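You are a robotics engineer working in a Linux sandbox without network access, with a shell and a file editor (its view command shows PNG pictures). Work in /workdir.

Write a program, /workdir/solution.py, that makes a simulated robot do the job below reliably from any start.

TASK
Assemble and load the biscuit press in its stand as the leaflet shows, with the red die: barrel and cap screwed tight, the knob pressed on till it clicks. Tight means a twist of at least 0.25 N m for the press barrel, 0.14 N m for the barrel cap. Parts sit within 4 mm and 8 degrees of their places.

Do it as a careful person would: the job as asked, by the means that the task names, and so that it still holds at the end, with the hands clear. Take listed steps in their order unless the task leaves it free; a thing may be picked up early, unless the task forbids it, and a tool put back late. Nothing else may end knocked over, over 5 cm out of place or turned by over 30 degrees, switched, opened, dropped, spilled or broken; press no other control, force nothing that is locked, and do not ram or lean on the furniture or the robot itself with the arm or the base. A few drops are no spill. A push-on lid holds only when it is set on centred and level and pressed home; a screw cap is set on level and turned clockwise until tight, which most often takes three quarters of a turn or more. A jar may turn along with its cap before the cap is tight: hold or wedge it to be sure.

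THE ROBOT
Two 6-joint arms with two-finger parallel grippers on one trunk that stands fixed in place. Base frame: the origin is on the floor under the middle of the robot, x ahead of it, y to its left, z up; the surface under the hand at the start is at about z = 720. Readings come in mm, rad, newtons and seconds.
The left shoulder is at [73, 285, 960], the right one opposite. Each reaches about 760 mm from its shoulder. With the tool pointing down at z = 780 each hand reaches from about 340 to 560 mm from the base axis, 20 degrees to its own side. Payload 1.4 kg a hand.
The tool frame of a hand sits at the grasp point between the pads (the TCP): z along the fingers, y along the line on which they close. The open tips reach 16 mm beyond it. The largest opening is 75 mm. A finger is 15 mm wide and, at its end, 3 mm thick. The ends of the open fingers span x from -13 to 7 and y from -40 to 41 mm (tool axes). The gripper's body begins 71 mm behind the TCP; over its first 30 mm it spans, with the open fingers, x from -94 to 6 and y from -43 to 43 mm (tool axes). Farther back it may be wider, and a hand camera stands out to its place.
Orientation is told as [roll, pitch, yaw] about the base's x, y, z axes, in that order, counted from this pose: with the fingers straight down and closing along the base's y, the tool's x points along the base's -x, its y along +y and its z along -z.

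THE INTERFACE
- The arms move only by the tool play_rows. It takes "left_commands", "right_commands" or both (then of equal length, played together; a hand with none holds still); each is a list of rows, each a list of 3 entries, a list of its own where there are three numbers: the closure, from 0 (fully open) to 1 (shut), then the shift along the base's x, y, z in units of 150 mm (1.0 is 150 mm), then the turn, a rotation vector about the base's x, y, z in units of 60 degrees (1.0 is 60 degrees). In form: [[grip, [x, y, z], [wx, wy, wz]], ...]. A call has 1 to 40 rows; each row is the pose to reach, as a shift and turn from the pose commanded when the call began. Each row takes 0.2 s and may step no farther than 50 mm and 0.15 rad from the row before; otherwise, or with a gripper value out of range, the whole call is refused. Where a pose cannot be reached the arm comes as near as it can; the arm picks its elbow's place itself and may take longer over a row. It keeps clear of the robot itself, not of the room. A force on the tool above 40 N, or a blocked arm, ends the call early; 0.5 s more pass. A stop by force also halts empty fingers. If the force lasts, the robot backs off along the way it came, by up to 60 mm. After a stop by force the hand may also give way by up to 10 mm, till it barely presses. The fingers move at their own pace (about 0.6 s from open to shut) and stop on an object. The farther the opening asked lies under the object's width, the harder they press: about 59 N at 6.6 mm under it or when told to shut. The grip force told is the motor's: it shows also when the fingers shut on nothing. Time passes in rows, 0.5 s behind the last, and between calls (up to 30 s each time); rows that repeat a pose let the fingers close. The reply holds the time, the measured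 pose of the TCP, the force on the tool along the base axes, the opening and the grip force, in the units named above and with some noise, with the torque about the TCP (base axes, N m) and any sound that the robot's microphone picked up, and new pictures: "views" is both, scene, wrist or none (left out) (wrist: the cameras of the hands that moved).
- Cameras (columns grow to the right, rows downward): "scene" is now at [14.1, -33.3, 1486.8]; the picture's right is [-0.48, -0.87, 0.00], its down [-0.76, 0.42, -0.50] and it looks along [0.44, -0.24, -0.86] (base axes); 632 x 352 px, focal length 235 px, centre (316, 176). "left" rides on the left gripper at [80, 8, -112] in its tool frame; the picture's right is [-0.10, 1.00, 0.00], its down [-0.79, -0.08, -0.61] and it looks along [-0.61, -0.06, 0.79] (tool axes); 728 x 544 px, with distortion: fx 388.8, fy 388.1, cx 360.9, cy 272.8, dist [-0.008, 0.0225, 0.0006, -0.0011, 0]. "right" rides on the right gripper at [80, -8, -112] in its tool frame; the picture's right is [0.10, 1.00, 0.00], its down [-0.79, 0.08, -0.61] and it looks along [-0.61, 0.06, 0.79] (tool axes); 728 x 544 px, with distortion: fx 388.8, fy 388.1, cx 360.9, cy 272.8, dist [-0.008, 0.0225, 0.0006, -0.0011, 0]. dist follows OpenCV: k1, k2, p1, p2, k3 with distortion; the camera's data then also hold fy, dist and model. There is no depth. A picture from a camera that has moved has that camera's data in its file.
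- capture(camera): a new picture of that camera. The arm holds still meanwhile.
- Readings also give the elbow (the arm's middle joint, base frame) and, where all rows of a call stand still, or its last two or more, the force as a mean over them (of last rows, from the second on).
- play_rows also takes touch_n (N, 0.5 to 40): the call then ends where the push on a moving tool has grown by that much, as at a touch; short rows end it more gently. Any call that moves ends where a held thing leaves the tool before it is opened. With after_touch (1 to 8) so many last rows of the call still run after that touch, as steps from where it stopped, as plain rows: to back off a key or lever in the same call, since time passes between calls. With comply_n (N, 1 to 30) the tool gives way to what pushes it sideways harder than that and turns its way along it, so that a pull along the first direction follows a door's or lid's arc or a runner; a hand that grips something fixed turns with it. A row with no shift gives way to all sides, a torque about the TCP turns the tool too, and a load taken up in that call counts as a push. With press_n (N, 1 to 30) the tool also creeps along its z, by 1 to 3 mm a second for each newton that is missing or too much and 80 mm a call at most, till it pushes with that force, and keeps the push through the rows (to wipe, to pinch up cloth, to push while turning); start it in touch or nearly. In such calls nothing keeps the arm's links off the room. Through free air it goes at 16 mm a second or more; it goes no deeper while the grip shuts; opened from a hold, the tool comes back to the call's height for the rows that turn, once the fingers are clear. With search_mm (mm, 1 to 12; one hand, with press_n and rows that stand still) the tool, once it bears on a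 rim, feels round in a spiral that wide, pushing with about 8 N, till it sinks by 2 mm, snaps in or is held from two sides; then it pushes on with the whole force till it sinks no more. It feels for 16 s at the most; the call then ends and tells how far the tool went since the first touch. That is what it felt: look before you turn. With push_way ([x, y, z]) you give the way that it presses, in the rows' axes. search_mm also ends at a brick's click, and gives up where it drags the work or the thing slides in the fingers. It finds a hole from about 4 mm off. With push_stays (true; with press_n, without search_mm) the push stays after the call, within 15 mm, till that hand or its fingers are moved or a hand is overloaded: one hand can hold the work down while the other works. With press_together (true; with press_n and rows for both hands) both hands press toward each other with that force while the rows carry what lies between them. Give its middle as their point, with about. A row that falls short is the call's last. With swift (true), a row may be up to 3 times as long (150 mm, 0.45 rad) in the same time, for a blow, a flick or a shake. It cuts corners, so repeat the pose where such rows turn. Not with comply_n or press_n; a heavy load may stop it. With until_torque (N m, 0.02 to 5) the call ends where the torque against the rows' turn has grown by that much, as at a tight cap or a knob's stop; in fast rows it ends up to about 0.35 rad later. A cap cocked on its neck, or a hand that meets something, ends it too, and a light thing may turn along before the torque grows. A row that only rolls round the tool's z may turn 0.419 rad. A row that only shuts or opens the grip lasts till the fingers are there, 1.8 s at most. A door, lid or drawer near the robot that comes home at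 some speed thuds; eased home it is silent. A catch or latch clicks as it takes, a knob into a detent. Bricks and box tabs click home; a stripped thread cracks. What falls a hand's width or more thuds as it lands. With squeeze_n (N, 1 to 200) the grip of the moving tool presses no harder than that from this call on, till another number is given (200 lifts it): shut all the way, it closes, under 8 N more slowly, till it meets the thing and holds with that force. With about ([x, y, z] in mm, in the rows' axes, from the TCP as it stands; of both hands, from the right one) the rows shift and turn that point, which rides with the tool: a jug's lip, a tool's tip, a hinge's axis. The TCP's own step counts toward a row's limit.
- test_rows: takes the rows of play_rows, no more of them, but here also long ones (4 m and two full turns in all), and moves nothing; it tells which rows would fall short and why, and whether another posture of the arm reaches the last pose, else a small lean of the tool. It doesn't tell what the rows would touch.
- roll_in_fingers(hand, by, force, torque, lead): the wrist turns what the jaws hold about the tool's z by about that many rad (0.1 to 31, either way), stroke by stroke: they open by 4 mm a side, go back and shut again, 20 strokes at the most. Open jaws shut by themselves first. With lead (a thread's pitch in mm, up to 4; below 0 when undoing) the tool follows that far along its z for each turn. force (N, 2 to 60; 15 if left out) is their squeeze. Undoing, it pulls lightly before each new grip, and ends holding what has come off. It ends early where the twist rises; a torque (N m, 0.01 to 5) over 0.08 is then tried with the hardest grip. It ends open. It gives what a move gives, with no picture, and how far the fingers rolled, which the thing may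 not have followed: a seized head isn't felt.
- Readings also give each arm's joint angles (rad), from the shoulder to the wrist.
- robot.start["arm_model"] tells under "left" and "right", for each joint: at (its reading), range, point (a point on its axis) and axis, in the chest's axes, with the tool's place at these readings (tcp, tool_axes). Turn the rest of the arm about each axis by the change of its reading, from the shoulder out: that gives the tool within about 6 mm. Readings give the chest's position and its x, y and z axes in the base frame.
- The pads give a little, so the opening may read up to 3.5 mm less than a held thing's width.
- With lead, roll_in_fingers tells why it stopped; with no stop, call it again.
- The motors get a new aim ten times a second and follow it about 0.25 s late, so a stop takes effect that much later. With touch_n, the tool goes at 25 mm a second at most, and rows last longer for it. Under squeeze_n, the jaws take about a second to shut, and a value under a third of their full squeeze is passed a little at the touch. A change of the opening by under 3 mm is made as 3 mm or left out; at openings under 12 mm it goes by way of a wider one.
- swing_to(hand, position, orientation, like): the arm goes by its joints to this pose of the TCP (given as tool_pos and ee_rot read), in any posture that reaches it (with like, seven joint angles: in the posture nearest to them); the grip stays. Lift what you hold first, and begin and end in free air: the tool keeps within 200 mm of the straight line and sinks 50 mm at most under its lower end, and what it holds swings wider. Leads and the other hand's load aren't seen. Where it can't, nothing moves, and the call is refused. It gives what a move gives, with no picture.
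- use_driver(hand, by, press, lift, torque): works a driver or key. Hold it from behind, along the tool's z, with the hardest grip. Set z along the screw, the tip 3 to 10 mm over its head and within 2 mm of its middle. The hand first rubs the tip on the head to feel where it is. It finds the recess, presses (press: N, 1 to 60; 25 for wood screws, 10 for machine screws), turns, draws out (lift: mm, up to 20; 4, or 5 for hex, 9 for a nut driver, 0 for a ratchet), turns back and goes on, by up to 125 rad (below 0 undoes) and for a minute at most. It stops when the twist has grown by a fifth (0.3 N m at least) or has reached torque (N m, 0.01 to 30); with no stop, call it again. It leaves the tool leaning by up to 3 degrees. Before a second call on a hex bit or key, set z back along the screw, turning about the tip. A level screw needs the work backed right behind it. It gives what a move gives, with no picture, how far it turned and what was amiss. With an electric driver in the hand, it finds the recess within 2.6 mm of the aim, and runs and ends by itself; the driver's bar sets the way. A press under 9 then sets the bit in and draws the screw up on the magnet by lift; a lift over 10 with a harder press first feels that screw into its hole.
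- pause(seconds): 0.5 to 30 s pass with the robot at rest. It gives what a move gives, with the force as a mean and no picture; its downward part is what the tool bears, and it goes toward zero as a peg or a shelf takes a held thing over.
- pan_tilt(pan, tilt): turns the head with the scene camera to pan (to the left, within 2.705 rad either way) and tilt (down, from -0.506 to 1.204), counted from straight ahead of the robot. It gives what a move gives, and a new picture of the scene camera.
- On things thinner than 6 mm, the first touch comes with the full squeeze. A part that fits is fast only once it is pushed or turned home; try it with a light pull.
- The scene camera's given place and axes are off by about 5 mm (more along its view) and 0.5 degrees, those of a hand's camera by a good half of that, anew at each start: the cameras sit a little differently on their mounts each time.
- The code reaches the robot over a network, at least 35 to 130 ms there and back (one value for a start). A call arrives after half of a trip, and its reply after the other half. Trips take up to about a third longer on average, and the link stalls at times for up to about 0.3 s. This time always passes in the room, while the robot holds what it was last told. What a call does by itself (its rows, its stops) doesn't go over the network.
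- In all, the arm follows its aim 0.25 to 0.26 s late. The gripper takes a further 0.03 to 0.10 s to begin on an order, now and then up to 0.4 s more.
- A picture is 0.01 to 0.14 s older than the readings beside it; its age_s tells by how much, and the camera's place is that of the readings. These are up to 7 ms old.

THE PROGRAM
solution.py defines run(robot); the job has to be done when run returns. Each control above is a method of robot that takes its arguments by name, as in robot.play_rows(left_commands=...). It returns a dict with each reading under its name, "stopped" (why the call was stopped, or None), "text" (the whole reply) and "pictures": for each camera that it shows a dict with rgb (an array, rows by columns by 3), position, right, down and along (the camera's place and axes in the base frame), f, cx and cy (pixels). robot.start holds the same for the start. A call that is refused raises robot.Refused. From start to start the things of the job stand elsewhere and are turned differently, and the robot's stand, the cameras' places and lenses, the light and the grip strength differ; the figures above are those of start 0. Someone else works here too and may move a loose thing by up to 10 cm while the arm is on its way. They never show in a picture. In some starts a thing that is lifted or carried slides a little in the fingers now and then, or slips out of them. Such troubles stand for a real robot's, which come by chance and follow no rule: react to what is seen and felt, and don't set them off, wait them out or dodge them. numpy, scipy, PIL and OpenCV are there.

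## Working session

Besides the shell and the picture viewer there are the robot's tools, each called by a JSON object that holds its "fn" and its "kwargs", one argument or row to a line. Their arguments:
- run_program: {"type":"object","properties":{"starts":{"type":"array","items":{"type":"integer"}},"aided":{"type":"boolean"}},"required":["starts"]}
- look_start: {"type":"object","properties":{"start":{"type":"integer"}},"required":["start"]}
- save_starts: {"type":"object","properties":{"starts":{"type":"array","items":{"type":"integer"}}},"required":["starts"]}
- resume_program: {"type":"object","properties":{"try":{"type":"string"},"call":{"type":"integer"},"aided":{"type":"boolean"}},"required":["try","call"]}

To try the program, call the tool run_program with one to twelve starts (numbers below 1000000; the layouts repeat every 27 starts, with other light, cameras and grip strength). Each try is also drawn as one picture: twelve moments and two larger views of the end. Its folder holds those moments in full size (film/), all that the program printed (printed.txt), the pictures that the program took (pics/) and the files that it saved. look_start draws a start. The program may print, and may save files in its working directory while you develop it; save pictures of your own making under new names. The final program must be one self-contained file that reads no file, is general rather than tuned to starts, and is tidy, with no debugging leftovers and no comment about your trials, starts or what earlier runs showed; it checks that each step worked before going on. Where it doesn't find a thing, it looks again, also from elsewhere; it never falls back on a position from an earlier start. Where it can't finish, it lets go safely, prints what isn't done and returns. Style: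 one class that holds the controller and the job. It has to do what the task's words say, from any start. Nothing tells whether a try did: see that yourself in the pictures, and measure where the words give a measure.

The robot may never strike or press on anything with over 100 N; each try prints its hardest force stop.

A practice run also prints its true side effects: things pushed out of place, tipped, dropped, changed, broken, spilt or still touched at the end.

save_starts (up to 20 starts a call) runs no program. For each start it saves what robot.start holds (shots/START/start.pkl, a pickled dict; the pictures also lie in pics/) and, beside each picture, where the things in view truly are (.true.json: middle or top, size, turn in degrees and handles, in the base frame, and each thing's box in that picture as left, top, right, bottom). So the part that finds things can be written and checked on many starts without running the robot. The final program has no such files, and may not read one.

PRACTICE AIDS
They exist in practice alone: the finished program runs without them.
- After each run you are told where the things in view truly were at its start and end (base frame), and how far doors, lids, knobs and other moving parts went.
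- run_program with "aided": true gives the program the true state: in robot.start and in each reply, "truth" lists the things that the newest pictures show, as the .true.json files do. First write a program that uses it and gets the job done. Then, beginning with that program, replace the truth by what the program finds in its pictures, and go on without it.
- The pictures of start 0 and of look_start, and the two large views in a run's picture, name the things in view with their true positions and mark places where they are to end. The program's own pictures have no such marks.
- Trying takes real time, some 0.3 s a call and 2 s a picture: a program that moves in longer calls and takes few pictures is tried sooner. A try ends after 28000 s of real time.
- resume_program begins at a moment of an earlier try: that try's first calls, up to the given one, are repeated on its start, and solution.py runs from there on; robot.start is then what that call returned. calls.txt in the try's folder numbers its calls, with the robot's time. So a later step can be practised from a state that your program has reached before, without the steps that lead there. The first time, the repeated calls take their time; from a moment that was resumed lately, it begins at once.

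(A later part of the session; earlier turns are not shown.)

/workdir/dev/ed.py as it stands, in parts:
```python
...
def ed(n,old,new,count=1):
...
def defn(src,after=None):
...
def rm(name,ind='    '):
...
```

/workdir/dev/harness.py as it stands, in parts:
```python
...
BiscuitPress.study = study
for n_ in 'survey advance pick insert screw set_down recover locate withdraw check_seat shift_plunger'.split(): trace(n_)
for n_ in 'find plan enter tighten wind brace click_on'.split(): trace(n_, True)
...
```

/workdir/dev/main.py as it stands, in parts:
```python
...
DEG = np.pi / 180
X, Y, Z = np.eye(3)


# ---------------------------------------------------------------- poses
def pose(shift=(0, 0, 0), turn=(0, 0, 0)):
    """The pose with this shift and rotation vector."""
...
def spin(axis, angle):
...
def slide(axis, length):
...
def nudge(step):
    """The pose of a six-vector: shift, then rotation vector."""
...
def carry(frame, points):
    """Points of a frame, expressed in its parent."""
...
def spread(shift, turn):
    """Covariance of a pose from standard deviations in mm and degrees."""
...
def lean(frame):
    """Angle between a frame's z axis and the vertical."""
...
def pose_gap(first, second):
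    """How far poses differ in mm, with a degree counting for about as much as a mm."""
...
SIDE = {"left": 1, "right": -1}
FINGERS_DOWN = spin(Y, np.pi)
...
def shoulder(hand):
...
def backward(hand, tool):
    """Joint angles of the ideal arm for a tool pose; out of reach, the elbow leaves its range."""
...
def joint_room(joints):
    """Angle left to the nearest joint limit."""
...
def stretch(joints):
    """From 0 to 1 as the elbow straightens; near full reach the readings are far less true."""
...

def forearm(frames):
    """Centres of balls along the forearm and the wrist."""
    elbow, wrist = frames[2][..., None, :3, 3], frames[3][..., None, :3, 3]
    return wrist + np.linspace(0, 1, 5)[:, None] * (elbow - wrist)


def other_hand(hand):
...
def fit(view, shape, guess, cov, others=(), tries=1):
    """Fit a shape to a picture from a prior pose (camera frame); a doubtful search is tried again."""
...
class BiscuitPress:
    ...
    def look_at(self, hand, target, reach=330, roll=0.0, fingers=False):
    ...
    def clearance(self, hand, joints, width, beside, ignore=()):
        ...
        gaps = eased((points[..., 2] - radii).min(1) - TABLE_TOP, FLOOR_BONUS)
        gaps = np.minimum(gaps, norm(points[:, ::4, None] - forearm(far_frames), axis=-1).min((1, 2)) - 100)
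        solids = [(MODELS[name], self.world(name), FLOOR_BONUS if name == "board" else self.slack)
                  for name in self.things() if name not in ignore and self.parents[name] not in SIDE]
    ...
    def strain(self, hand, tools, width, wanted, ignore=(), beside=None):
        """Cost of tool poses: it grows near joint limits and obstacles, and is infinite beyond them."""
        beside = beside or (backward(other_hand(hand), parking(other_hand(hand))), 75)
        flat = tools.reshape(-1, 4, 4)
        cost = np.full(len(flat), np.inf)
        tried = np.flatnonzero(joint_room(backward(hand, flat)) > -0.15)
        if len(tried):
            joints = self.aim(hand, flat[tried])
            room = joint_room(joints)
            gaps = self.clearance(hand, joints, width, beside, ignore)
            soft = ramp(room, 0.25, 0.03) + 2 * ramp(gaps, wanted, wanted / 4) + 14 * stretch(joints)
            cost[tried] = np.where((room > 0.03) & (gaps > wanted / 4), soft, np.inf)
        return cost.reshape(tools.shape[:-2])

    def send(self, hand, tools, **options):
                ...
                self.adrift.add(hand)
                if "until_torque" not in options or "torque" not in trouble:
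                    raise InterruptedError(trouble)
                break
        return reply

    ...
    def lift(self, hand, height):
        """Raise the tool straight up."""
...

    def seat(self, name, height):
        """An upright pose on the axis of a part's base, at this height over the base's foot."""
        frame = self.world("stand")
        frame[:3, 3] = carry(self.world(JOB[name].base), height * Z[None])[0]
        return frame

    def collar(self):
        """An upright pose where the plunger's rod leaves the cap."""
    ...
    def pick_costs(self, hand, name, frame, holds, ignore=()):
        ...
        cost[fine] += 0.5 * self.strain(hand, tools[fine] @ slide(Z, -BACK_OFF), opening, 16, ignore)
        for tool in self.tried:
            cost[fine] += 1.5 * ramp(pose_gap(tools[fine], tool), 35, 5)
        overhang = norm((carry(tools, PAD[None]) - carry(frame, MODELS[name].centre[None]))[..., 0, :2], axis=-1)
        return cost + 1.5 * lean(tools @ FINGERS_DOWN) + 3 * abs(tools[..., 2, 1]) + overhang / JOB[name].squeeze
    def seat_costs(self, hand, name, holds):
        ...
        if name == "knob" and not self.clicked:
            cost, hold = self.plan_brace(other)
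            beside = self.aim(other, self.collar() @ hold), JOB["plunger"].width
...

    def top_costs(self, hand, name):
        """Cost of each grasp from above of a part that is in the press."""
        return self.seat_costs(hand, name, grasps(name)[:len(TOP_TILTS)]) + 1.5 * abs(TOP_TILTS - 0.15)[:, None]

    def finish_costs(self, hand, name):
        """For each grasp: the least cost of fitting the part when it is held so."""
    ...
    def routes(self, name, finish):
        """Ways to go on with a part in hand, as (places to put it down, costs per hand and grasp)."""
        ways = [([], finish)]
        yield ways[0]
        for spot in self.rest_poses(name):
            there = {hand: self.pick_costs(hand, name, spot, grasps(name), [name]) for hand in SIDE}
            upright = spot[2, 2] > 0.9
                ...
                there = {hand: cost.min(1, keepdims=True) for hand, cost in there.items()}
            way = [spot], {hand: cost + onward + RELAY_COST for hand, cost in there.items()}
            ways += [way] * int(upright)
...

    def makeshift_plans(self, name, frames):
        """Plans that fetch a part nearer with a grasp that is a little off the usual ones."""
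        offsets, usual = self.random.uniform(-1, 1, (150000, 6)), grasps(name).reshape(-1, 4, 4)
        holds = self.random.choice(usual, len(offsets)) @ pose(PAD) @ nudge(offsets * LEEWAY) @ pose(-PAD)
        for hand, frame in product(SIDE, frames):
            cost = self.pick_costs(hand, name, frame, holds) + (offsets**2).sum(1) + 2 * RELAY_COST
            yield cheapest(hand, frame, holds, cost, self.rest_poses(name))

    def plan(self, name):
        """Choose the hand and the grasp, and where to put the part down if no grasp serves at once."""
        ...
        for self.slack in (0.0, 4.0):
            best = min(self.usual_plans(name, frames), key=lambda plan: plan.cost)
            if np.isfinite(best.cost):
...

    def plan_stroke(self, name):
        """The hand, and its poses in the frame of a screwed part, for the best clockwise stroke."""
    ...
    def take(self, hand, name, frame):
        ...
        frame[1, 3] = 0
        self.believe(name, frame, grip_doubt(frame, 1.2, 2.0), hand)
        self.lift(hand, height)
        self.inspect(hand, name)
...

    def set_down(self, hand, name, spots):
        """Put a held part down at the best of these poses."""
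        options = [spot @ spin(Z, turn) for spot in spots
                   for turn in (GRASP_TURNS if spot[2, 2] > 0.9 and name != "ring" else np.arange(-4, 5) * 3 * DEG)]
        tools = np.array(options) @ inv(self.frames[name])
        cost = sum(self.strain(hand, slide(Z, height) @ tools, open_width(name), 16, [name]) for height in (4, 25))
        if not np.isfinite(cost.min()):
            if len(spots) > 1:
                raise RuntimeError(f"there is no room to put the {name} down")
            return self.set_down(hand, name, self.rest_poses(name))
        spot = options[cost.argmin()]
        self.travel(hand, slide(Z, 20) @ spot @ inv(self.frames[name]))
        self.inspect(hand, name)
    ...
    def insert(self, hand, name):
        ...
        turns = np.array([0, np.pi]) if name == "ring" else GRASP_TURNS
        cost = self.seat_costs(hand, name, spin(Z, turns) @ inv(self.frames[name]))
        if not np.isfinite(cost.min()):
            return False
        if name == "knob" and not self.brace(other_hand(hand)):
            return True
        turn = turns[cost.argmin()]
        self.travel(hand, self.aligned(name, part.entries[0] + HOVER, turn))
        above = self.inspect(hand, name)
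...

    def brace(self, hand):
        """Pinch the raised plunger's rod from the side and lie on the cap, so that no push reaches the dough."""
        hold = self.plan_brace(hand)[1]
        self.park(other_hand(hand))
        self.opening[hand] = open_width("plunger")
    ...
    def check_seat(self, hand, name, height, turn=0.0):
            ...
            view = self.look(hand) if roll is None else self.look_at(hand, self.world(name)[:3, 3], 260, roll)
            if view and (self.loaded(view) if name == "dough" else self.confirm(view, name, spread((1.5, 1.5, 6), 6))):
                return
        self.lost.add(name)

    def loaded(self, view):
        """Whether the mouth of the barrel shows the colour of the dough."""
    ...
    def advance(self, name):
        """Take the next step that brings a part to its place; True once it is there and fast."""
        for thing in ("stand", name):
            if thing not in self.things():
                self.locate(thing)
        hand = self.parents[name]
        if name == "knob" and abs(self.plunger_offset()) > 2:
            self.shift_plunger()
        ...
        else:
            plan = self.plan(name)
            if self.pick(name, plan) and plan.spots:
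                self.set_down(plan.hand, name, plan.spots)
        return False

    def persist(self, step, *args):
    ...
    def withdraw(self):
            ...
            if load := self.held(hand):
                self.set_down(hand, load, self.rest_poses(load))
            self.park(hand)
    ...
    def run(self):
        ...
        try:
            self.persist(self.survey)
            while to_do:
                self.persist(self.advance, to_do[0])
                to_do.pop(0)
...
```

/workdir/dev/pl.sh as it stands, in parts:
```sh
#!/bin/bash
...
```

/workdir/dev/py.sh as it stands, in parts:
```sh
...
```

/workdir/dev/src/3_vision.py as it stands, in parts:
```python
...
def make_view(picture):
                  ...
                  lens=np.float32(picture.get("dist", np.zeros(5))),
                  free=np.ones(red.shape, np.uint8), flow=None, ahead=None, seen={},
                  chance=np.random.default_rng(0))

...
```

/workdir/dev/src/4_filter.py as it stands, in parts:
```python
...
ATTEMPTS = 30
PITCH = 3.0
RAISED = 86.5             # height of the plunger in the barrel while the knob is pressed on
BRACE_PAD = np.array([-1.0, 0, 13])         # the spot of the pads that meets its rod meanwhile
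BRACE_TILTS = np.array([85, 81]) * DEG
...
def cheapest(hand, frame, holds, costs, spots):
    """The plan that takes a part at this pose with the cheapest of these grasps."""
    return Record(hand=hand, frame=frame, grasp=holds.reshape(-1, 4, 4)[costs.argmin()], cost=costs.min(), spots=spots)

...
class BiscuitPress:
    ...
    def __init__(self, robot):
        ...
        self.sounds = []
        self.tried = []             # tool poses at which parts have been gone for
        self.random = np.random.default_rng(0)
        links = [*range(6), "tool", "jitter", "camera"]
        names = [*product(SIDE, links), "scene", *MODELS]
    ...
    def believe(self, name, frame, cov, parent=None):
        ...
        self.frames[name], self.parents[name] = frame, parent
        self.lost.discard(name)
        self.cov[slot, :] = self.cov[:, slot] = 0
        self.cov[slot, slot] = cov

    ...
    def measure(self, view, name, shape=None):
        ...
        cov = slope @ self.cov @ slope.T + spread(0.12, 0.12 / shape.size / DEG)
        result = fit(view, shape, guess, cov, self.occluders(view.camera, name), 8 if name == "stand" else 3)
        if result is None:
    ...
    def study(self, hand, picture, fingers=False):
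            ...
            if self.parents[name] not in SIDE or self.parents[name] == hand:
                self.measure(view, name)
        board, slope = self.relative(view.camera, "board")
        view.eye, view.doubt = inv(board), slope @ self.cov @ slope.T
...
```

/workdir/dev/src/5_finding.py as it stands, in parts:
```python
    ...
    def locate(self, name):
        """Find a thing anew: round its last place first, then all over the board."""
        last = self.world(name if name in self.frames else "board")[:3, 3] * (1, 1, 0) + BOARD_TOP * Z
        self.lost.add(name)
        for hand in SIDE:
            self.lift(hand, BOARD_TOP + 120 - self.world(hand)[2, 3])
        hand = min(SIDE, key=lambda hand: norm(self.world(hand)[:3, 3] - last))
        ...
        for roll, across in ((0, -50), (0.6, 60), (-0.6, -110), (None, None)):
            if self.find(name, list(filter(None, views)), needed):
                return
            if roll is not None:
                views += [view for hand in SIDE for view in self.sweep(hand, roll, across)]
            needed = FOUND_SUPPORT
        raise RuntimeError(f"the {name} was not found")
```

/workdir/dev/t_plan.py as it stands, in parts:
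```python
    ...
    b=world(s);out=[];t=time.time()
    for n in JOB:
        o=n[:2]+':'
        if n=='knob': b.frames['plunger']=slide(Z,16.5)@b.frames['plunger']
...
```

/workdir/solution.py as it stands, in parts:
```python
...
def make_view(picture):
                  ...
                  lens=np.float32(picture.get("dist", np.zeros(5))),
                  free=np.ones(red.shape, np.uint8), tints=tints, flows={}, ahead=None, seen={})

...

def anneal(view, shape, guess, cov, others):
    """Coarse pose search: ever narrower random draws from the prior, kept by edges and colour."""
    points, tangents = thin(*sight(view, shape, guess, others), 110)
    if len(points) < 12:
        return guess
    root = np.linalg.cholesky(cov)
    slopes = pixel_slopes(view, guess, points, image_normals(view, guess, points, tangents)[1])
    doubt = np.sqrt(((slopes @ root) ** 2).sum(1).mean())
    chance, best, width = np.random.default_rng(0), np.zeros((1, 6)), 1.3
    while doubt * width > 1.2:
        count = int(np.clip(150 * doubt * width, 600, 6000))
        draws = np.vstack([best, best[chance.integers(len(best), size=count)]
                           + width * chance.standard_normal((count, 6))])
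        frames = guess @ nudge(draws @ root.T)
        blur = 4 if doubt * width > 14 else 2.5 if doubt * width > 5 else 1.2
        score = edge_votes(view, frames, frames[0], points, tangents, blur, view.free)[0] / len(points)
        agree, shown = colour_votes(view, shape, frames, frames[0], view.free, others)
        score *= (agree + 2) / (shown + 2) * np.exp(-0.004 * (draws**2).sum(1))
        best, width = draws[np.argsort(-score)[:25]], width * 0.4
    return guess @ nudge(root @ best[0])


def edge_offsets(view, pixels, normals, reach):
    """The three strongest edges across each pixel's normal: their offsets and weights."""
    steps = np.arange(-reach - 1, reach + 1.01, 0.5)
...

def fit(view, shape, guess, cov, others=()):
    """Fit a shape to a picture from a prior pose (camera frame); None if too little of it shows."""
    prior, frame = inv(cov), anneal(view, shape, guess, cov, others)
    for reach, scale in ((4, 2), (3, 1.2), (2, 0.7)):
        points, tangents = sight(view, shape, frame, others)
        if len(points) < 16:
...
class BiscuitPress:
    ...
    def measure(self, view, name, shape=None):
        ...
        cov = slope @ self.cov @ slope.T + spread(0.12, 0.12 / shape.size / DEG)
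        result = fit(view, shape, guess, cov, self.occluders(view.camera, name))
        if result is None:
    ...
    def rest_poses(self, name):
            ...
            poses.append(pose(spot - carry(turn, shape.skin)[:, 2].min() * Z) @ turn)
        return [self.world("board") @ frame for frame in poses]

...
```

```bash
cd /workdir/dev; ./py.sh <<'E'
from ed import *
defn('''def anneal(view, shape, guess, cov, others):
    """Coarse pose search: ever narrower random draws from the prior, kept by edges and colour.

    The wider the prior is in the picture, the more searches are made; each gives one pose.
    """
    points, tangents = thin(*sight(view, shape, guess, others), 110)
    if len(points) < 12:
        return
    root = np.linalg.cholesky(cov)
    slopes = pixel_slopes(view, guess, points, image_normals(view, guess, points, tangents)[1])
    doubt = np.sqrt(((slopes @ root) ** 2).sum(1).mean())
    for _ in range(int(np.clip(doubt / 4, 1, 8))):
        best, width = np.zeros((1, 6)), 1.3
        while doubt * width > 1.2:
            count = int(np.clip(150 * doubt * width, 600, 6000))
            draws = np.vstack([best, CHANCE.choice(best, count) + width * CHANCE.standard_normal((count, 6))])
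            frames = guess @ nudge(draws @ root.T)
            field = flow(view, 4 if doubt * width > 14 else 2.5 if doubt * width > 5 else 1.2)
            score = edge_votes(view, frames, frames[0], points, tangents, field, view.free)[0] / len(points)
            agree, shown = colour_votes(view, shape, frames, frames[0], view.free, others)
            score *= (agree + 2) / (shown + 2) * np.exp(-0.004 * (draws**2).sum(1))
            best, width = draws[np.argsort(-score)[:25]], width * 0.4
        yield guess @ nudge(root @ best[0])
''')
defn('''def fit(view, shape, guess, cov, others=()):
    """The best fit of a shape to a picture from a prior pose (camera frame), or None."""
    results = [refine(view, shape, start, guess, cov, others) for start in anneal(view, shape, guess, cov, others)]
    return max(filter(None, results), key=lambda result: result.support - result.surprise / 200, default=None)
''')
ed(3,"seen={},\n                  chance=np.random.default_rng(0))","seen={})")
ed(4,'self.occluders(view.camera, name), 8 if name == "stand" else 3)',"self.occluders(view.camera, name))")
ed(1,"X, Y, Z = np.eye(3)\n","X, Y, Z = np.eye(3)\nCHANCE = np.random.default_rng(0)\n")
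ed(4,"        self.random = np.random.default_rng(0)\n","")

# arm model
defn('''def forearm(frames):
    """Centres of balls along the forearm, and in the motor that stands out from the wrist."""
    elbow, wrist = frames[2][..., None, :3, 3], frames[3][..., None, :3, 3]
    motor = carry(frames[3], np.array([[68.0, 0, -74]]))
    return np.concatenate([wrist + np.linspace(0, 1, 5)[:, None] * (elbow - wrist), motor], -2)
''')
ed(6,'''        gaps = np.minimum(gaps, norm(points[:, ::4, None] - forearm(far_frames), axis=-1).min((1, 2)) - 100)
''','''        apart = norm(points[:, radii > 10, None] - forearm(far_frames), axis=-1).min(2) - radii[radii > 10]
        gaps = np.minimum(gaps, apart.min(1) - 60)
''')
ed(6,'''        """Cost of tool poses: it grows near joint limits and obstacles, and is infinite beyond them."""''',
'''        """Cost of tool poses: it grows near joint limits and obstacles, and is infinite beyond them.

        Poses near those that have been tried cost more. A loaded hand has less choice and may go closer.
        """''')
ed(6,'''        tried = np.flatnonzero(joint_room(backward(hand, flat)) > -0.15)
        if len(tried):
            joints = self.aim(hand, flat[tried])
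            room = joint_room(joints)
            gaps = self.clearance(hand, joints, width, beside, ignore)
            soft = ramp(room, 0.25, 0.03) + 2 * ramp(gaps, wanted, wanted / 4) + 14 * stretch(joints)
            cost[tried] = np.where((room > 0.03) & (gaps > wanted / 4), soft, np.inf)
''','''        near = np.flatnonzero(joint_room(backward(hand, flat)) > -0.15)
        if len(near):
            joints, strict = self.aim(hand, flat[near]), 0.3 if self.held(hand) else 1.0
            room, gaps = joint_room(joints), self.clearance(hand, joints, width, beside, ignore)
            soft = ramp(room, 0.25, 0.03) + 2 * ramp(gaps, wanted, wanted / 4) + 14 * stretch(joints)
            soft += 3 * (room < 0.03) + 3 * (gaps < wanted / 4)
            soft += sum(1.5 * ramp(pose_gap(flat[near], tool), 45, 10) for tool in self.tried)
            cost[near] = np.where((room > strict * 0.03) & (gaps > strict * wanted / 4), soft, np.inf)
''')
ed(7,'''        for tool in self.tried:
            cost[fine] += 1.5 * ramp(pose_gap(tools[fine], tool), 35, 5)
''','')
ed(6,'''                if "until_torque" not in options or "torque" not in trouble:
''','''                if "until_torque" not in options or "torque" not in trouble:
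                    self.tried.append(self.world(hand))
                    self.setbacks += 1
''')
ed(4,'''        self.tried = []             # tool poses at which parts have been gone for
''','''        self.tried = []             # tool poses at which parts have been gone for or a hand was stopped
        self.setbacks = 0           # stops since a part was last taken
        self.origin = None          # where that part lay
        self.misses = dict.fromkeys(MODELS, 0)      # pictures in a row that lacked a loose thing
''')
ed(4,'''        self.lost.discard(name)
''','''        self.lost.discard(name)
        self.misses[name] = 0
''')
ed(4,'''                self.measure(view, name)
        board, slope''','''                result = self.measure(view, name)
                if result and self.parents[name] == "board" and (result.good or result.support < 0.2):
                    self.misses[name] = 0 if result.good else self.misses[name] + 1
        board, slope''')

# planning
defn('''    def seat(self, name, height):
        """An upright pose on the axis of a part's base, once that is in the stand, at this height over its foot."""
        frame, base = self.world("stand"), JOB[name].base
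        foot = self.world(base) if "stand" in (base, self.parents.get(base)) else self.seat(base, JOB[base].seat)
        frame[:3, 3] = carry(foot, height * Z[None])[0]
        return frame
''')
defn('''    def seat_costs(self, hand, name, holds, brace=None):
        """Cost of fitting a part with these tool poses in its frame, while the other hand is parked or braces."""
        part, cost, beside, width = JOB[name], 0.0, None, open_width(name)
        if brace:
            cost, width = brace.cost, part.width + 2
            beside = self.aim(other_hand(hand), self.collar() @ brace.hold), JOB["plunger"].width
        for height in (part.release + 8, part.entries[0] + HOVER):
            cost = cost + self.strain(hand, self.seat(name, height) @ holds, width, 16, [name], beside) / 2
        heading = np.arctan2(*(self.seat(name, 0)[:3, 3] - shoulder(hand))[1::-1])
        return cost + 0.3 * ((self.seat(name, 0) @ holds)[..., :3, 0] @ spin(Z, heading)[:3, 0] + 1)
''')
defn('''    def top_costs(self, hand, name):
        """Cost of each grasp from above of a part that is in the press."""
        costs = [self.seat_costs(hand, name, grasps(name)[:len(TOP_TILTS)], brace) for brace in self.braces(hand, name)]
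        return np.min(costs, 0) + 1.5 * abs(TOP_TILTS - 0.15)[:, None]
''')
rm('plan_brace')
defn('''    def braces(self, hand, name):
        """For the loose knob: the other hand's best ways to pinch the rod from the side while lying on the cap."""
        if name != "knob" or self.clicked:
            return [None]
        tilted, other = spin(Y, -BRACE_TILTS) @ FINGERS_DOWN @ pose(-BRACE_PAD), other_hand(hand)
        drops = -carry(tilted, np.insert(TIP_CORNERS + PAD[::2], 1, 0, 1))[..., 2].min(1)
        holds = (spin(Z, GRASP_TURNS) @ (slide(Z, drops) @ tilted)[:, None]).reshape(-1, 4, 4)
        tools = self.collar() @ holds
        cost = sum(self.strain(other, tools @ slide(Z, -back), open_width("plunger"), 16, JOB) for back in (0, BACK_OFF))
        cost += 0.4 * abs(backward(other, tools)[:, 4]) + 8 * (lean(holds) - np.pi / 2)
        return [Record(cost=cost[i], hold=holds[i]) for i in np.argsort(cost)[:8]]
''',after='plan_stroke')
ed(7,'''        ways = [([], finish)]
        yield ways[0]
''','''        ways = [([], finish)]
        if "stand" in (JOB[name].base, self.parents.get(JOB[name].base)):
            yield ways[0]
''')
defn('''    def makeshift_plans(self, name, frames):
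        """Plans that fetch a part nearer with a grasp that is a little off the usual ones."""
        usual, spots = grasps(name).reshape(-1, 4, 4), self.rest_poses(name)
        for hand, frame, _ in product(SIDE, frames, range(30)):
            offsets = CHANCE.uniform(-1, 1, (5000, 6))
            holds = CHANCE.choice(usual, len(offsets)) @ pose(PAD) @ nudge(offsets * LEEWAY) @ pose(-PAD)
            cost = self.pick_costs(hand, name, frame, holds) + (offsets**2).sum(1) + 2 * RELAY_COST
            yield cheapest(hand, frame, holds, cost, spots)
''')
ed(4,"grasp=holds.reshape(-1, 4, 4)[costs.argmin()], cost=costs.min(), spots=spots)","grasp=grasp, cost=costs.min(), spots=spots)")
ed(4,"    return Record(hand=hand, frame=frame, grasp=grasp","    grasp = holds.reshape(-1, 4, 4)[costs.argmin()].copy()\n    return Record(hand=hand, frame=frame, grasp=grasp")

# handling
ed(8,'''        self.believe(name, frame, grip_doubt(frame, 1.2, 2.0), hand)
''','''        self.origin, self.setbacks = self.world(name), 0
        self.believe(name, frame, grip_doubt(frame, 1.2, 2.0), hand)
''')
ed(8,'''    def set_down(self, hand, name, spots):
        """Put a held part down at the best of these poses."""
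        options = [spot @ spin(Z, turn) for spot in spots
                   for turn in (GRASP_TURNS if spot[2, 2] > 0.9 and name != "ring" else np.arange(-4, 5) * 3 * DEG)]
        tools = np.array(options) @ inv(self.frames[name])
        cost = sum(self.strain(hand, slide(Z, height) @ tools, open_width(name), 16, [name]) for height in (4, 25))
        if not np.isfinite(cost.min()):
            if len(spots) > 1:
                raise RuntimeError(f"there is no room to put the {name} down")
            return self.set_down(hand, name, self.rest_poses(name))
        spot = options[cost.argmin()]
''','''    def choose_spot(self, hand, name, wanted):
        """Where to put a held part down: at one of the wanted poses, else at a free one, else where it lay."""
        for spots in filter(None, (wanted, self.rest_poses(name), [self.origin])):
            options = [spot @ spin(Z, turn) for spot in spots for turn in
                       (GRASP_TURNS if abs(spot[2, 2]) > 0.9 and name != "ring" else np.arange(-4, 5) * 3 * DEG)]
            tools = np.array(options) @ inv(self.frames[name])
            cost = sum(self.strain(hand, slide(Z, height) @ tools, open_width(name), 16, [name]) for height in (4, 25))
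            if np.isfinite(cost.min()):
                return options[cost.argmin()]
        raise RuntimeError(f"there is no room to put the {name} down")

    def set_down(self, hand, name, wanted=()):
        """Put a held part down."""
        spot = self.choose_spot(hand, name, wanted)
''')
ed(8,'''        cost = self.seat_costs(hand, name, spin(Z, turns) @ inv(self.frames[name]))
        if not np.isfinite(cost.min()):
            return False
        if name == "knob" and not self.brace(other_hand(hand)):
            return True
        turn = turns[cost.argmin()]
''','''        holds = spin(Z, turns) @ inv(self.frames[name])
        brace, cost = min(((brace, self.seat_costs(hand, name, holds, brace)) for brace in self.braces(hand, name)),
                          key=lambda pair: pair[1].min())
        if not np.isfinite(cost.min()) or self.setbacks > 1:
            return False
        if brace and not self.brace(other_hand(hand), brace.hold):
            return True
        turn = turns[cost.argmin()]
''')
ed(8,'''    def brace(self, hand):''','''    def brace(self, hand, hold):''')
ed(8,'''        hold = self.plan_brace(hand)[1]
''','')
ed(8,"self.set_down(hand, name, self.rest_poses(name))","self.set_down(hand, name)")
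ed(8,"self.set_down(hand, load, self.rest_poses(load))","self.set_down(hand, load)")
ed(8,'''        for thing in ("stand", name):
            if thing not in self.things():
                self.locate(thing)
        hand = self.parents[name]
''','''        self.refresh("stand", name)
        hand = self.parents[name]
''')
ed(8,'''            plan = self.plan(name)
            if self.pick(name, plan) and plan.spots:
                self.set_down(plan.hand, name, plan.spots)
        return False
''','''            self.fetch(name)
        return False
''')
defn('''    def fetch(self, name):
        """Take a part, and put it down again if the plan says so."""
        plan = self.plan(name)
        if self.pick(name, plan) and plan.spots:
            self.set_down(plan.hand, name, plan.spots)
''',after='set_down')
defn('''    def secure(self, name):
        """Stand a part up that any jolt could set rolling off the board; True once it is safe."""
        self.refresh("stand", name)
        frame = self.frames[name]
        ends = carry(frame, MODELS[name].centre[None]) + np.outer((-ROLL, ROLL), np.cross(frame[:3, 2], Z))
        if self.parents[name] in SIDE:
            self.set_down(self.parents[name], name)
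        elif (abs(ends[:, :2]) < BOARD_HALF).all():
            return True
        else:
            self.fetch(name)
        return False
''',after='recover')
ed(8,'''            self.persist(self.survey)
''','''            self.persist(self.survey)
            self.persist(self.secure, "barrel")
''')
ed(4,"PITCH = 3.0\n","PITCH = 3.0\nROLL = 48.0               # how far the lying barrel may roll by itself\n")
ed(5,'''        self.lost.add(name)
        for hand in SIDE:
            self.lift(''','''        self.lost.add(name)
        for hand in SIDE:
            self.lift(''')
ed(5,'''            if self.find(name, list(filter(None, views)), needed):
                return
''','''            self.lost |= {other for other in self.things() if self.misses[other] > 1 and other != "stand"}
            if self.find(name, list(filter(None, views)), needed):
                return True
''')
ed(5,'''        raise RuntimeError(f"the {name} was not found")
''','''        self.frames.pop(name, None)
        self.lost.discard(name)
        return False

    def refresh(self, *needed):
        """Find the needed things if they are lost; with free hands, also any other that has left its place."""
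        for name in (*needed, *MODELS):
            gone = name in self.lost or name in self.frames and self.misses[name] > 1
            if name in needed and name not in self.things() or gone and not any(map(self.held, SIDE)):
                if not self.locate(name) and name in needed:
                    raise RuntimeError(f"the {name} was not found")
''')
ed(5,'''        """Find a thing anew: round its last place first, then all over the board."""''','''        """Find a thing anew: round its last place first, then all over the board; False if it is nowhere."""''')
E
sed -n '/def survey/,$p' src/5_finding.py; grep -n "MODELS = " -A50 src/2_models.py | grep '^[0-9]*-    "' | cut -c1-60
```

```text
    def survey(self):
        """Calibrate both hands on the stand and find all the parts."""
        for hand in SIDE:
            self.park(hand)
        self.find_board()
        views = []
        for hand in SIDE:
            self.park(other_hand(hand))
            for roll in (0.6, -0.6):
                views.append(self.look_at(hand, self.world("stand")[:3, 3], 300, roll, fingers=True))
            views += self.sweep(hand)
        for name in MODELS:
            if name not in self.frames:
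                self.find(name, list(filter(None, views)))
        return True

    def locate(self, name):
        """Find a thing anew: round its last place first, then all over the board; False if it is nowhere."""
        last = self.world(name if name in self.frames else "board")[:3, 3] * (1, 1, 0) + BOARD_TOP * Z
        self.lost.add(name)
        for hand in SIDE:
            self.lift(hand, BOARD_TOP + 120 - self.world(hand)[2, 3])
        hand = min(SIDE, key=lambda hand: norm(self.world(hand)[:3, 3] - last))
        self.park(other_hand(hand))
        views = [self.look_at(hand, last, 330, roll) for roll in (0.6, -0.6)]
        needed = SURE_SUPPORT
        for roll, across in ((0, -50), (0.6, 60), (-0.6, -110), (None, None)):
            self.lost |= {other for other in self.things() if self.misses[other] > 1 and other != "stand"}
            if self.find(name, list(filter(None, views)), needed):
                return True
            if roll is not None:
                views += [view for hand in SIDE for view in self.sweep(hand, roll, across)]
            needed = FOUND_SUPPORT
        self.frames.pop(name, None)
        self.lost.discard(name)
        return False

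    def refresh(self, *needed):
        """Find the needed things if they are lost; with free hands, also any other that has left its place."""
        for name in (*needed, *MODELS):
            gone = name in self.lost or name in self.frames and self.misses[name] > 1
            if name in needed and name not in self.things() or gone and not any(map(self.held, SIDE)):
                if not self.locate(name) and name in needed:
                    raise RuntimeError(f"the {name} was not found")

92-    "board": board_model(),
93-    "stand": stand_model(),
94-    "green die": die_model("green"),
95-    "yellow die": die_model("yellow"),
96-    "die": die_model("red"),
97-    "knob": model(circles=[(17.5, 25.8), (17.7, 16.2), (1
100-    "dough": model(circles=[(18.6, 69.6), (19.4, 1.2)], 
102-    "cap": model(circles=[(28.9, 18.7), (28.7, 0.2), (6.
104-    "barrel": model(circles=[(24.47, 0), (24.47, 99.7), 
109-    "ring": ring_model(),
110-    "plunger": model(circles=[(20.26, 12.1), (20.5, 0.3)
128-    """A soft, round shape that is pressed to this width
137-    """The fingers' edges as their own camera sees them.
```

```bash
cd /workdir/dev; ./py.sh <<'E'
from ed import *
ed(7,"{hand: cost + onward + RELAY_COST for hand","{hand: cost + onward + RELAY_COST * (1 if upright else 1.6) for hand")
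ed(7,"best = min(self.usual_plans(name, frames), key=lambda plan: plan.cost)","best = min(self.usual_plans(name, frames), key=lambda plan: plan.cost, default=Record(cost=np.inf))")
ed(5,'''        views = [self.look_at(hand, last, 330, roll) for roll in (0.6, -0.6)]
''','''        if name in JOB and norm((last - self.world("stand")[:3, 3])[:2]) < 60 and self.due(name):
            if self.check_seat(hand, name, JOB[name].rest):
                return True
        views = [self.look_at(hand, last, 330, roll) for roll in (0.6, -0.6)]
''')
ed(8,'''spread((1.5, 1.5, 6), 6))):
                return
        self.lost.add(name)
''','''spread((1.5, 1.5, 6), 6))):
                return True
        self.lost.add(name)
        return False
''')
defn('''    def due(self, name):
        """Whether the base of a part is in the stand."""
        return "stand" in (JOB[name].base, self.parents.get(JOB[name].base))
''',after='collar')
ed(7,'''        if "stand" in (JOB[name].base, self.parents.get(JOB[name].base)):''','''        if self.due(name):''')
ed(7,'''self.world(base) if "stand" in (base, self.parents.get(base)) else''','''self.world(base) if self.due(name) else''')
ed(8,'''        self.refresh("stand", name)
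        hand =''','''        self.refresh("stand", JOB[name].base, name)
        hand =''')
E
cat > /tmp/edit.py <<'E'
s=open('/workdir/dev/t_plan.py').read()
s=s.replace("    for n in JOB:\n","""    n='barrel';o='sec:'
    for k in range(3):
        f=b.frames[n]
        if (abs((carry(f,MODELS[n].centre[None])+np.outer((-ROLL,ROLL),np.cross(f[:3,2],Z)))[:,:2])<BOARD_HALF).all(): break
        p=b.plan(n);b.frames[n]=inv(b.world('board'))@p.spots[0];o+=' %s/%.1f>%s%.0f'%(p.hand[0],p.cost,'M' if len(p.spots)>1 else 'U' if p.spots[0][2,2]>.9 else 'L',norm((b.world(n)-b.world('stand'))[:2,3]))
    if k: out.append(o)
    for n in JOB:
""",1)
open('/workdir/dev/t_plan.py','w').write(s)
E
python /tmp/edit.py; python build.py; ./pl.sh; cat /tmp/p.txt | sed -E 's/ \[[lr][0-9]+:[0-9]+\]//g'
```

```text
0 12s ri: r8/2.1 | di: r15/2.0 | ba: r112/9.9>L l45/3.2 | do: r15/1.6 | pl: r15/1.2 | ca: r60/4.1 | kn: r15/2.4
1 13s sec: l/7.4>U142 | ri: l8/2.1 | di: l8/1.7 | ba: r8/1.4 | do: l15/1.6 | pl: r8/0.9 | ca: r-37/3.5 | kn: r8/2.9
2 4s ri: l23/3.1 | di: l23/2.3 | ba: l75/4.3 | do: l30/2.4 | pl: r60/3.7 | ca: l53/4.1 | kn: l53/5.5
3 4s ri: r8/2.1 | di: l23/2.3 | ba: r-60/3.9 | do: r8/1.4 | pl: r8/0.9 | ca: r8/1.7 | kn: r15/2.4
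4 11s sec: l/6.6>U150 | ri: l8/2.1 | di: l45/3.1 | ba: r8/1.4 | do: r15/1.6 | pl: r-15/2.0 | ca: r8/1.7 | kn: r15/2.9
5 4s ri: r38/4.1 | di: l15/2.0 | ba: l-60/4.0 | do: r23/2.0 | pl: r23/1.6 | ca: l23/2.5 | kn: r23/3.1
6 4s ri: r38/3.6 | di: r38/4.5 | ba: r53/3.3 | do: r45/3.2 | pl: r45/2.9 | ca: r45/3.7 | kn: r45/4.2
7 11s sec: l/8.2>U220 | ri: l30/3.2 | di: l30/2.7 | ba: l38/2.7 | do: r53/3.7 | pl: r53/3.3 | ca: r53/4.1 | kn: l45/4.0
8 5s ri: l8/2.1 | di: r15/2.0 | ba: l-60/4.1 | do: l23/2.0 | pl: r15/1.2 | ca: r8/1.7 | kn: r15/2.9
9 13s ri: l8/2.1 | di: l8/1.7 | ba: l90/8.8>L l60/3.3 | do: r8/1.3 | pl: r8/0.9 | ca: r0/1.7 | kn: r8/2.2
10 38s sec: r/6.3>U266 | ri: l8/2.1 | di: l8/1.7 | ba: r8/1.4 | do: r-76/9.6>M r-45/7.1>U r8/1.5 | pl: r8/0.9 | ca: l30/2.9 | kn: r8/2.5
11 4s ri: l15/2.4 | di: r8/1.7 | ba: l75/3.5 | do: r23/2.0 | pl: r15/1.2 | ca: r15/2.1 | kn: r23/3.0
12 11s sec: r/7.5>U275 | ri: r0/2.1 | di: r8/1.7 | ba: r8/1.4 | do: r8/1.3 | pl: r8/0.9 | ca: r30/2.4 | kn: r8/2.1
13 12s sec: l/9.6>L147 | ri: l8/2.1 | di: l8/1.7 | ba: l60/3.3 | do: r8/1.3 | pl: r8/0.9 | ca: l23/2.5 | kn: r8/2.2
14 11s sec: r/6.6>U134 | ri: l38/3.6 | di: l8/1.7 | ba: l8/1.4 | do: l45/3.2 | pl: r45/2.9 | ca: r45/3.7 | kn: l23/2.6
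15 4s ri: l8/2.1 | di: l-22/2.6 | ba: l60/3.3 | do: l15/1.6 | pl: r-37/3.4 | ca: l38/3.3 | kn: l30/3.4
16 10s sec: l/7.3>U138 | ri: r23/2.9 | di: r23/2.3 | ba: r23/1.9 | do: r30/2.4 | pl: r30/2.1 | ca: r38/2.9 | kn: r30/3.1
17 31s sec: l/9.0>U164 | ri: l8/2.3 | di: l15/2.0 | ba: l30/2.3 | do: l-62/16.5s4>M r-45/7.4>U l23/2.0 | pl: r45/2.9 | ca: l23/2.5 | kn: r45/4.2
18 10s ri: l30/3.2 | di: l30/2.7 | ba: l90/8.7>L l53/3.3 | do: r23/2.0 | pl: r23/1.6 | ca: r23/2.5 | kn: r23/2.8
19 9s sec: l/7.7>U146 | ri: l8/2.1 | di: l8/1.7 | ba: l23/1.9 | do: l23/2.4 | pl: r75/4.2 | ca: r38/3.3 | kn: l45/4.0
20 9s sec: l/10.9>U259 | ri: r23/2.8 | di: r30/4.2 | ba: r23/2.1 | do: r30/2.4 | pl: r30/2.1 | ca: r30/2.9 | kn: r30/3.1
21 4s ri: l23/2.8 | di: l23/2.3 | ba: r75/4.3 | do: l38/2.8 | pl: r45/2.9 | ca: l30/2.9 | kn: r45/4.1
22 29s ri: l15/2.4 | di: l15/2.0 | ba: r75/8.0 | do: l23/2.2 | pl: r38/2.8 | ca: l45/4.1 | kn: r57/16.7s4>M r45/4.2
23 11s sec: r/6.6>U161 | ri: r45/5.4 | di: l30/2.7 | ba: r8/1.4 | do: r15/1.6 | pl: r15/1.3 | ca: r15/2.1 | kn: r15/2.4
24 10s sec: l/6.6>U180 | ri: l23/2.8 | di: r8/1.7 | ba: r8/1.4 | do: r23/2.0 | pl: r23/1.6 | ca: r15/2.1 | kn: r23/2.9
25 116s ri: r15/3.0 | di: r45/3.5 | ba: l-37/7.3>U r23/1.9 | do: r30/2.4 | pl: r30/2.1 | ca: r30/2.9 | kn: r0/6.2s4>M r8/6.3s4>M r8/6.3s4>M r7/6.3s4>M
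26 11s sec: l/7.3>U153 | ri: r15/2.5 | di: r30/2.7 | ba: r23/1.9 | do: r30/2.4 | pl: r30/2.1 | ca: r23/2.8 | kn: r30/3.0
```

```bash
cd /workdir/dev; grep -h "set_down barrel\|set_down [a-z]* barrel" /workdir/runs/0{15,17,20,24}_*/out.txt -H | cut -c15-140; ./py.sh <<'E'
from rl import *
for run,s in ((24,0),(24,22)):
  r=Run(run,s);last=None;o=[]
  for i,(n,k,rep) in enumerate(r.calls[:140]):
    T={x['name']:x for x in rep.get('truth',[])}
    if 'press barrel' in T:
        t=T['press barrel'];cur=(tuple(np.round(t['centre'])),t['tilt'])
        if cur!=last: o.append('#%d%s(%d,%d,%d)t%d y%d w%d'%(i,'G' if 'squeeze_n' in k else '',*t['centre'],t['tilt'],t['yaw'],min(rep['left_gripper_width'],rep['right_gripper_width'])))
        last=cur
  print(s,' '.join(o[:22]))
E
```

```text
015_start8/out.txt:#377 t706 set_down left barrel ([328.6 120.  756.8]<90)
017_start6/out.txt:#152 t343 set_down left barrel ([ 440.6 -167.9  756.8]<90)
017_start6/out.txt:#174 t387 set_down left barrel ([481.1  19.4 756.8]<90)
020_start13/out.txt:#81 t187 set_down left barrel ([345.5  84.8 756.8]<90)
024_start0/out.txt:#91 t235 set_down right barrel ([372.7  86.9 756.8]<90)
024_start22/out.txt:#103 t246 set_down right barrel ([264.1 199.  756.8]<90)
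0 #0(561,-61,757)t90 y-162 w75 #32G(561,-62,757)t90 y-91 w56 #33(561,-96,757)t90 y-91 w56 #90(553,-100,774)t92 y-90 w48 #91(553,-100,775)t92 y-90 w48 #92(381,123,774)t91 y-3 w48 #94(379,125,757)t90 y-3 w48 #95(379,126,758)t90 y-3 w48 #96(381,128,760)t90 y-3 w48 #97(383,130,757)t89 y-3 w48 #99(369,131,757)t90 y-3 w75 #100(373,131,757)t90 y-3 w75 #110G(372,131,757)t90 y-3 w53 #111(371,131,783)t90 y-3 w53 #113(435,-51,867)t11 y-179 w53 #114(439,-79,844)t2 y174 w53 #116(438,-81,820)t2 y174 w53 #117(439,-81,820)t1 y174 w53 #119(443,-83,823)t0 y174 w53 #120(442,-83,823)t1 y174 w53 #121(443,-84,823)t0 y174 w53 #122(442,-84,816)t0 y174 w53
22 #0(590,-26,757)t90 y126 w75 #47(567,-42,757)t90 y-145 w56 #48(561,-46,757)t90 y-145 w56 #101G(558,-48,757)t90 y-145 w53 #102(554,-50,777)t90 y-145 w53 #104(308,153,774)t90 y-137 w53 #106(308,154,760)t90 y-137 w53 #107(307,153,757)t90 y-137 w53 #108(308,155,761)t90 y-137 w53 #109(308,156,757)t90 y-137 w53 #111(306,154,757)t90 y-137 w71 #121G(305,154,757)t90 y-137 w53 #122(304,152,777)t90 y-137 w53 #124(493,74,842)t2 y-73 w53 #125(493,74,841)t2 y-73 w53 #127(497,69,820)t1 y-74 w53 #128(499,70,820)t1 y-74 w53 #130(499,72,820)t1 y-74 w53 #131(500,72,821)t0 y-74 w53 #132(500,73,822)t0 y-74 w53 #133(499,74,823)t0 y-74 w53 #134(501,75,819)t1 y-74 w53
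```

```bash
cd /workdir/dev; ./py.sh <<'E'
from ed import *
defn('''def precarious(name, frame):
    """Whether a short roll would take a part off the board from this pose in the board's frame."""
    ends = carry(frame, MODELS[name].centre[None]) + np.outer((-ROLL, ROLL), np.cross(frame[:3, 2], Z))
    return (abs(ends[:, :2]) > BOARD_HALF).any()
''',after='open_width')
ed(8,'''        frame = self.frames[name]
        ends = carry(frame, MODELS[name].centre[None]) + np.outer((-ROLL, ROLL), np.cross(frame[:3, 2], Z))
        if self.parents[name] in SIDE:
            self.set_down(self.parents[name], name)
        elif (abs(ends[:, :2]) < BOARD_HALF).all():
            return True
        else:
            self.fetch(name)
        return False
''','''        if self.parents[name] in SIDE:
            self.set_down(self.parents[name], name)
        elif precarious(name, self.frames[name]):
            self.fetch(name)
        else:
            return True
        return False
''')
ed(7,'''for frame in poses]''','''for frame in poses if not precarious(name, frame)]''')
E
sed -i "s/^CHECKPOINTS = .*/CHECKPOINTS = ('advance', 'survey', 'secure')/; s/'survey advance pick/'survey secure advance pick/" harness.py
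python build.py dev; python -c "import ast;ast.parse(open('/workdir/solution.py').read())"
```

```text
(no output)
```

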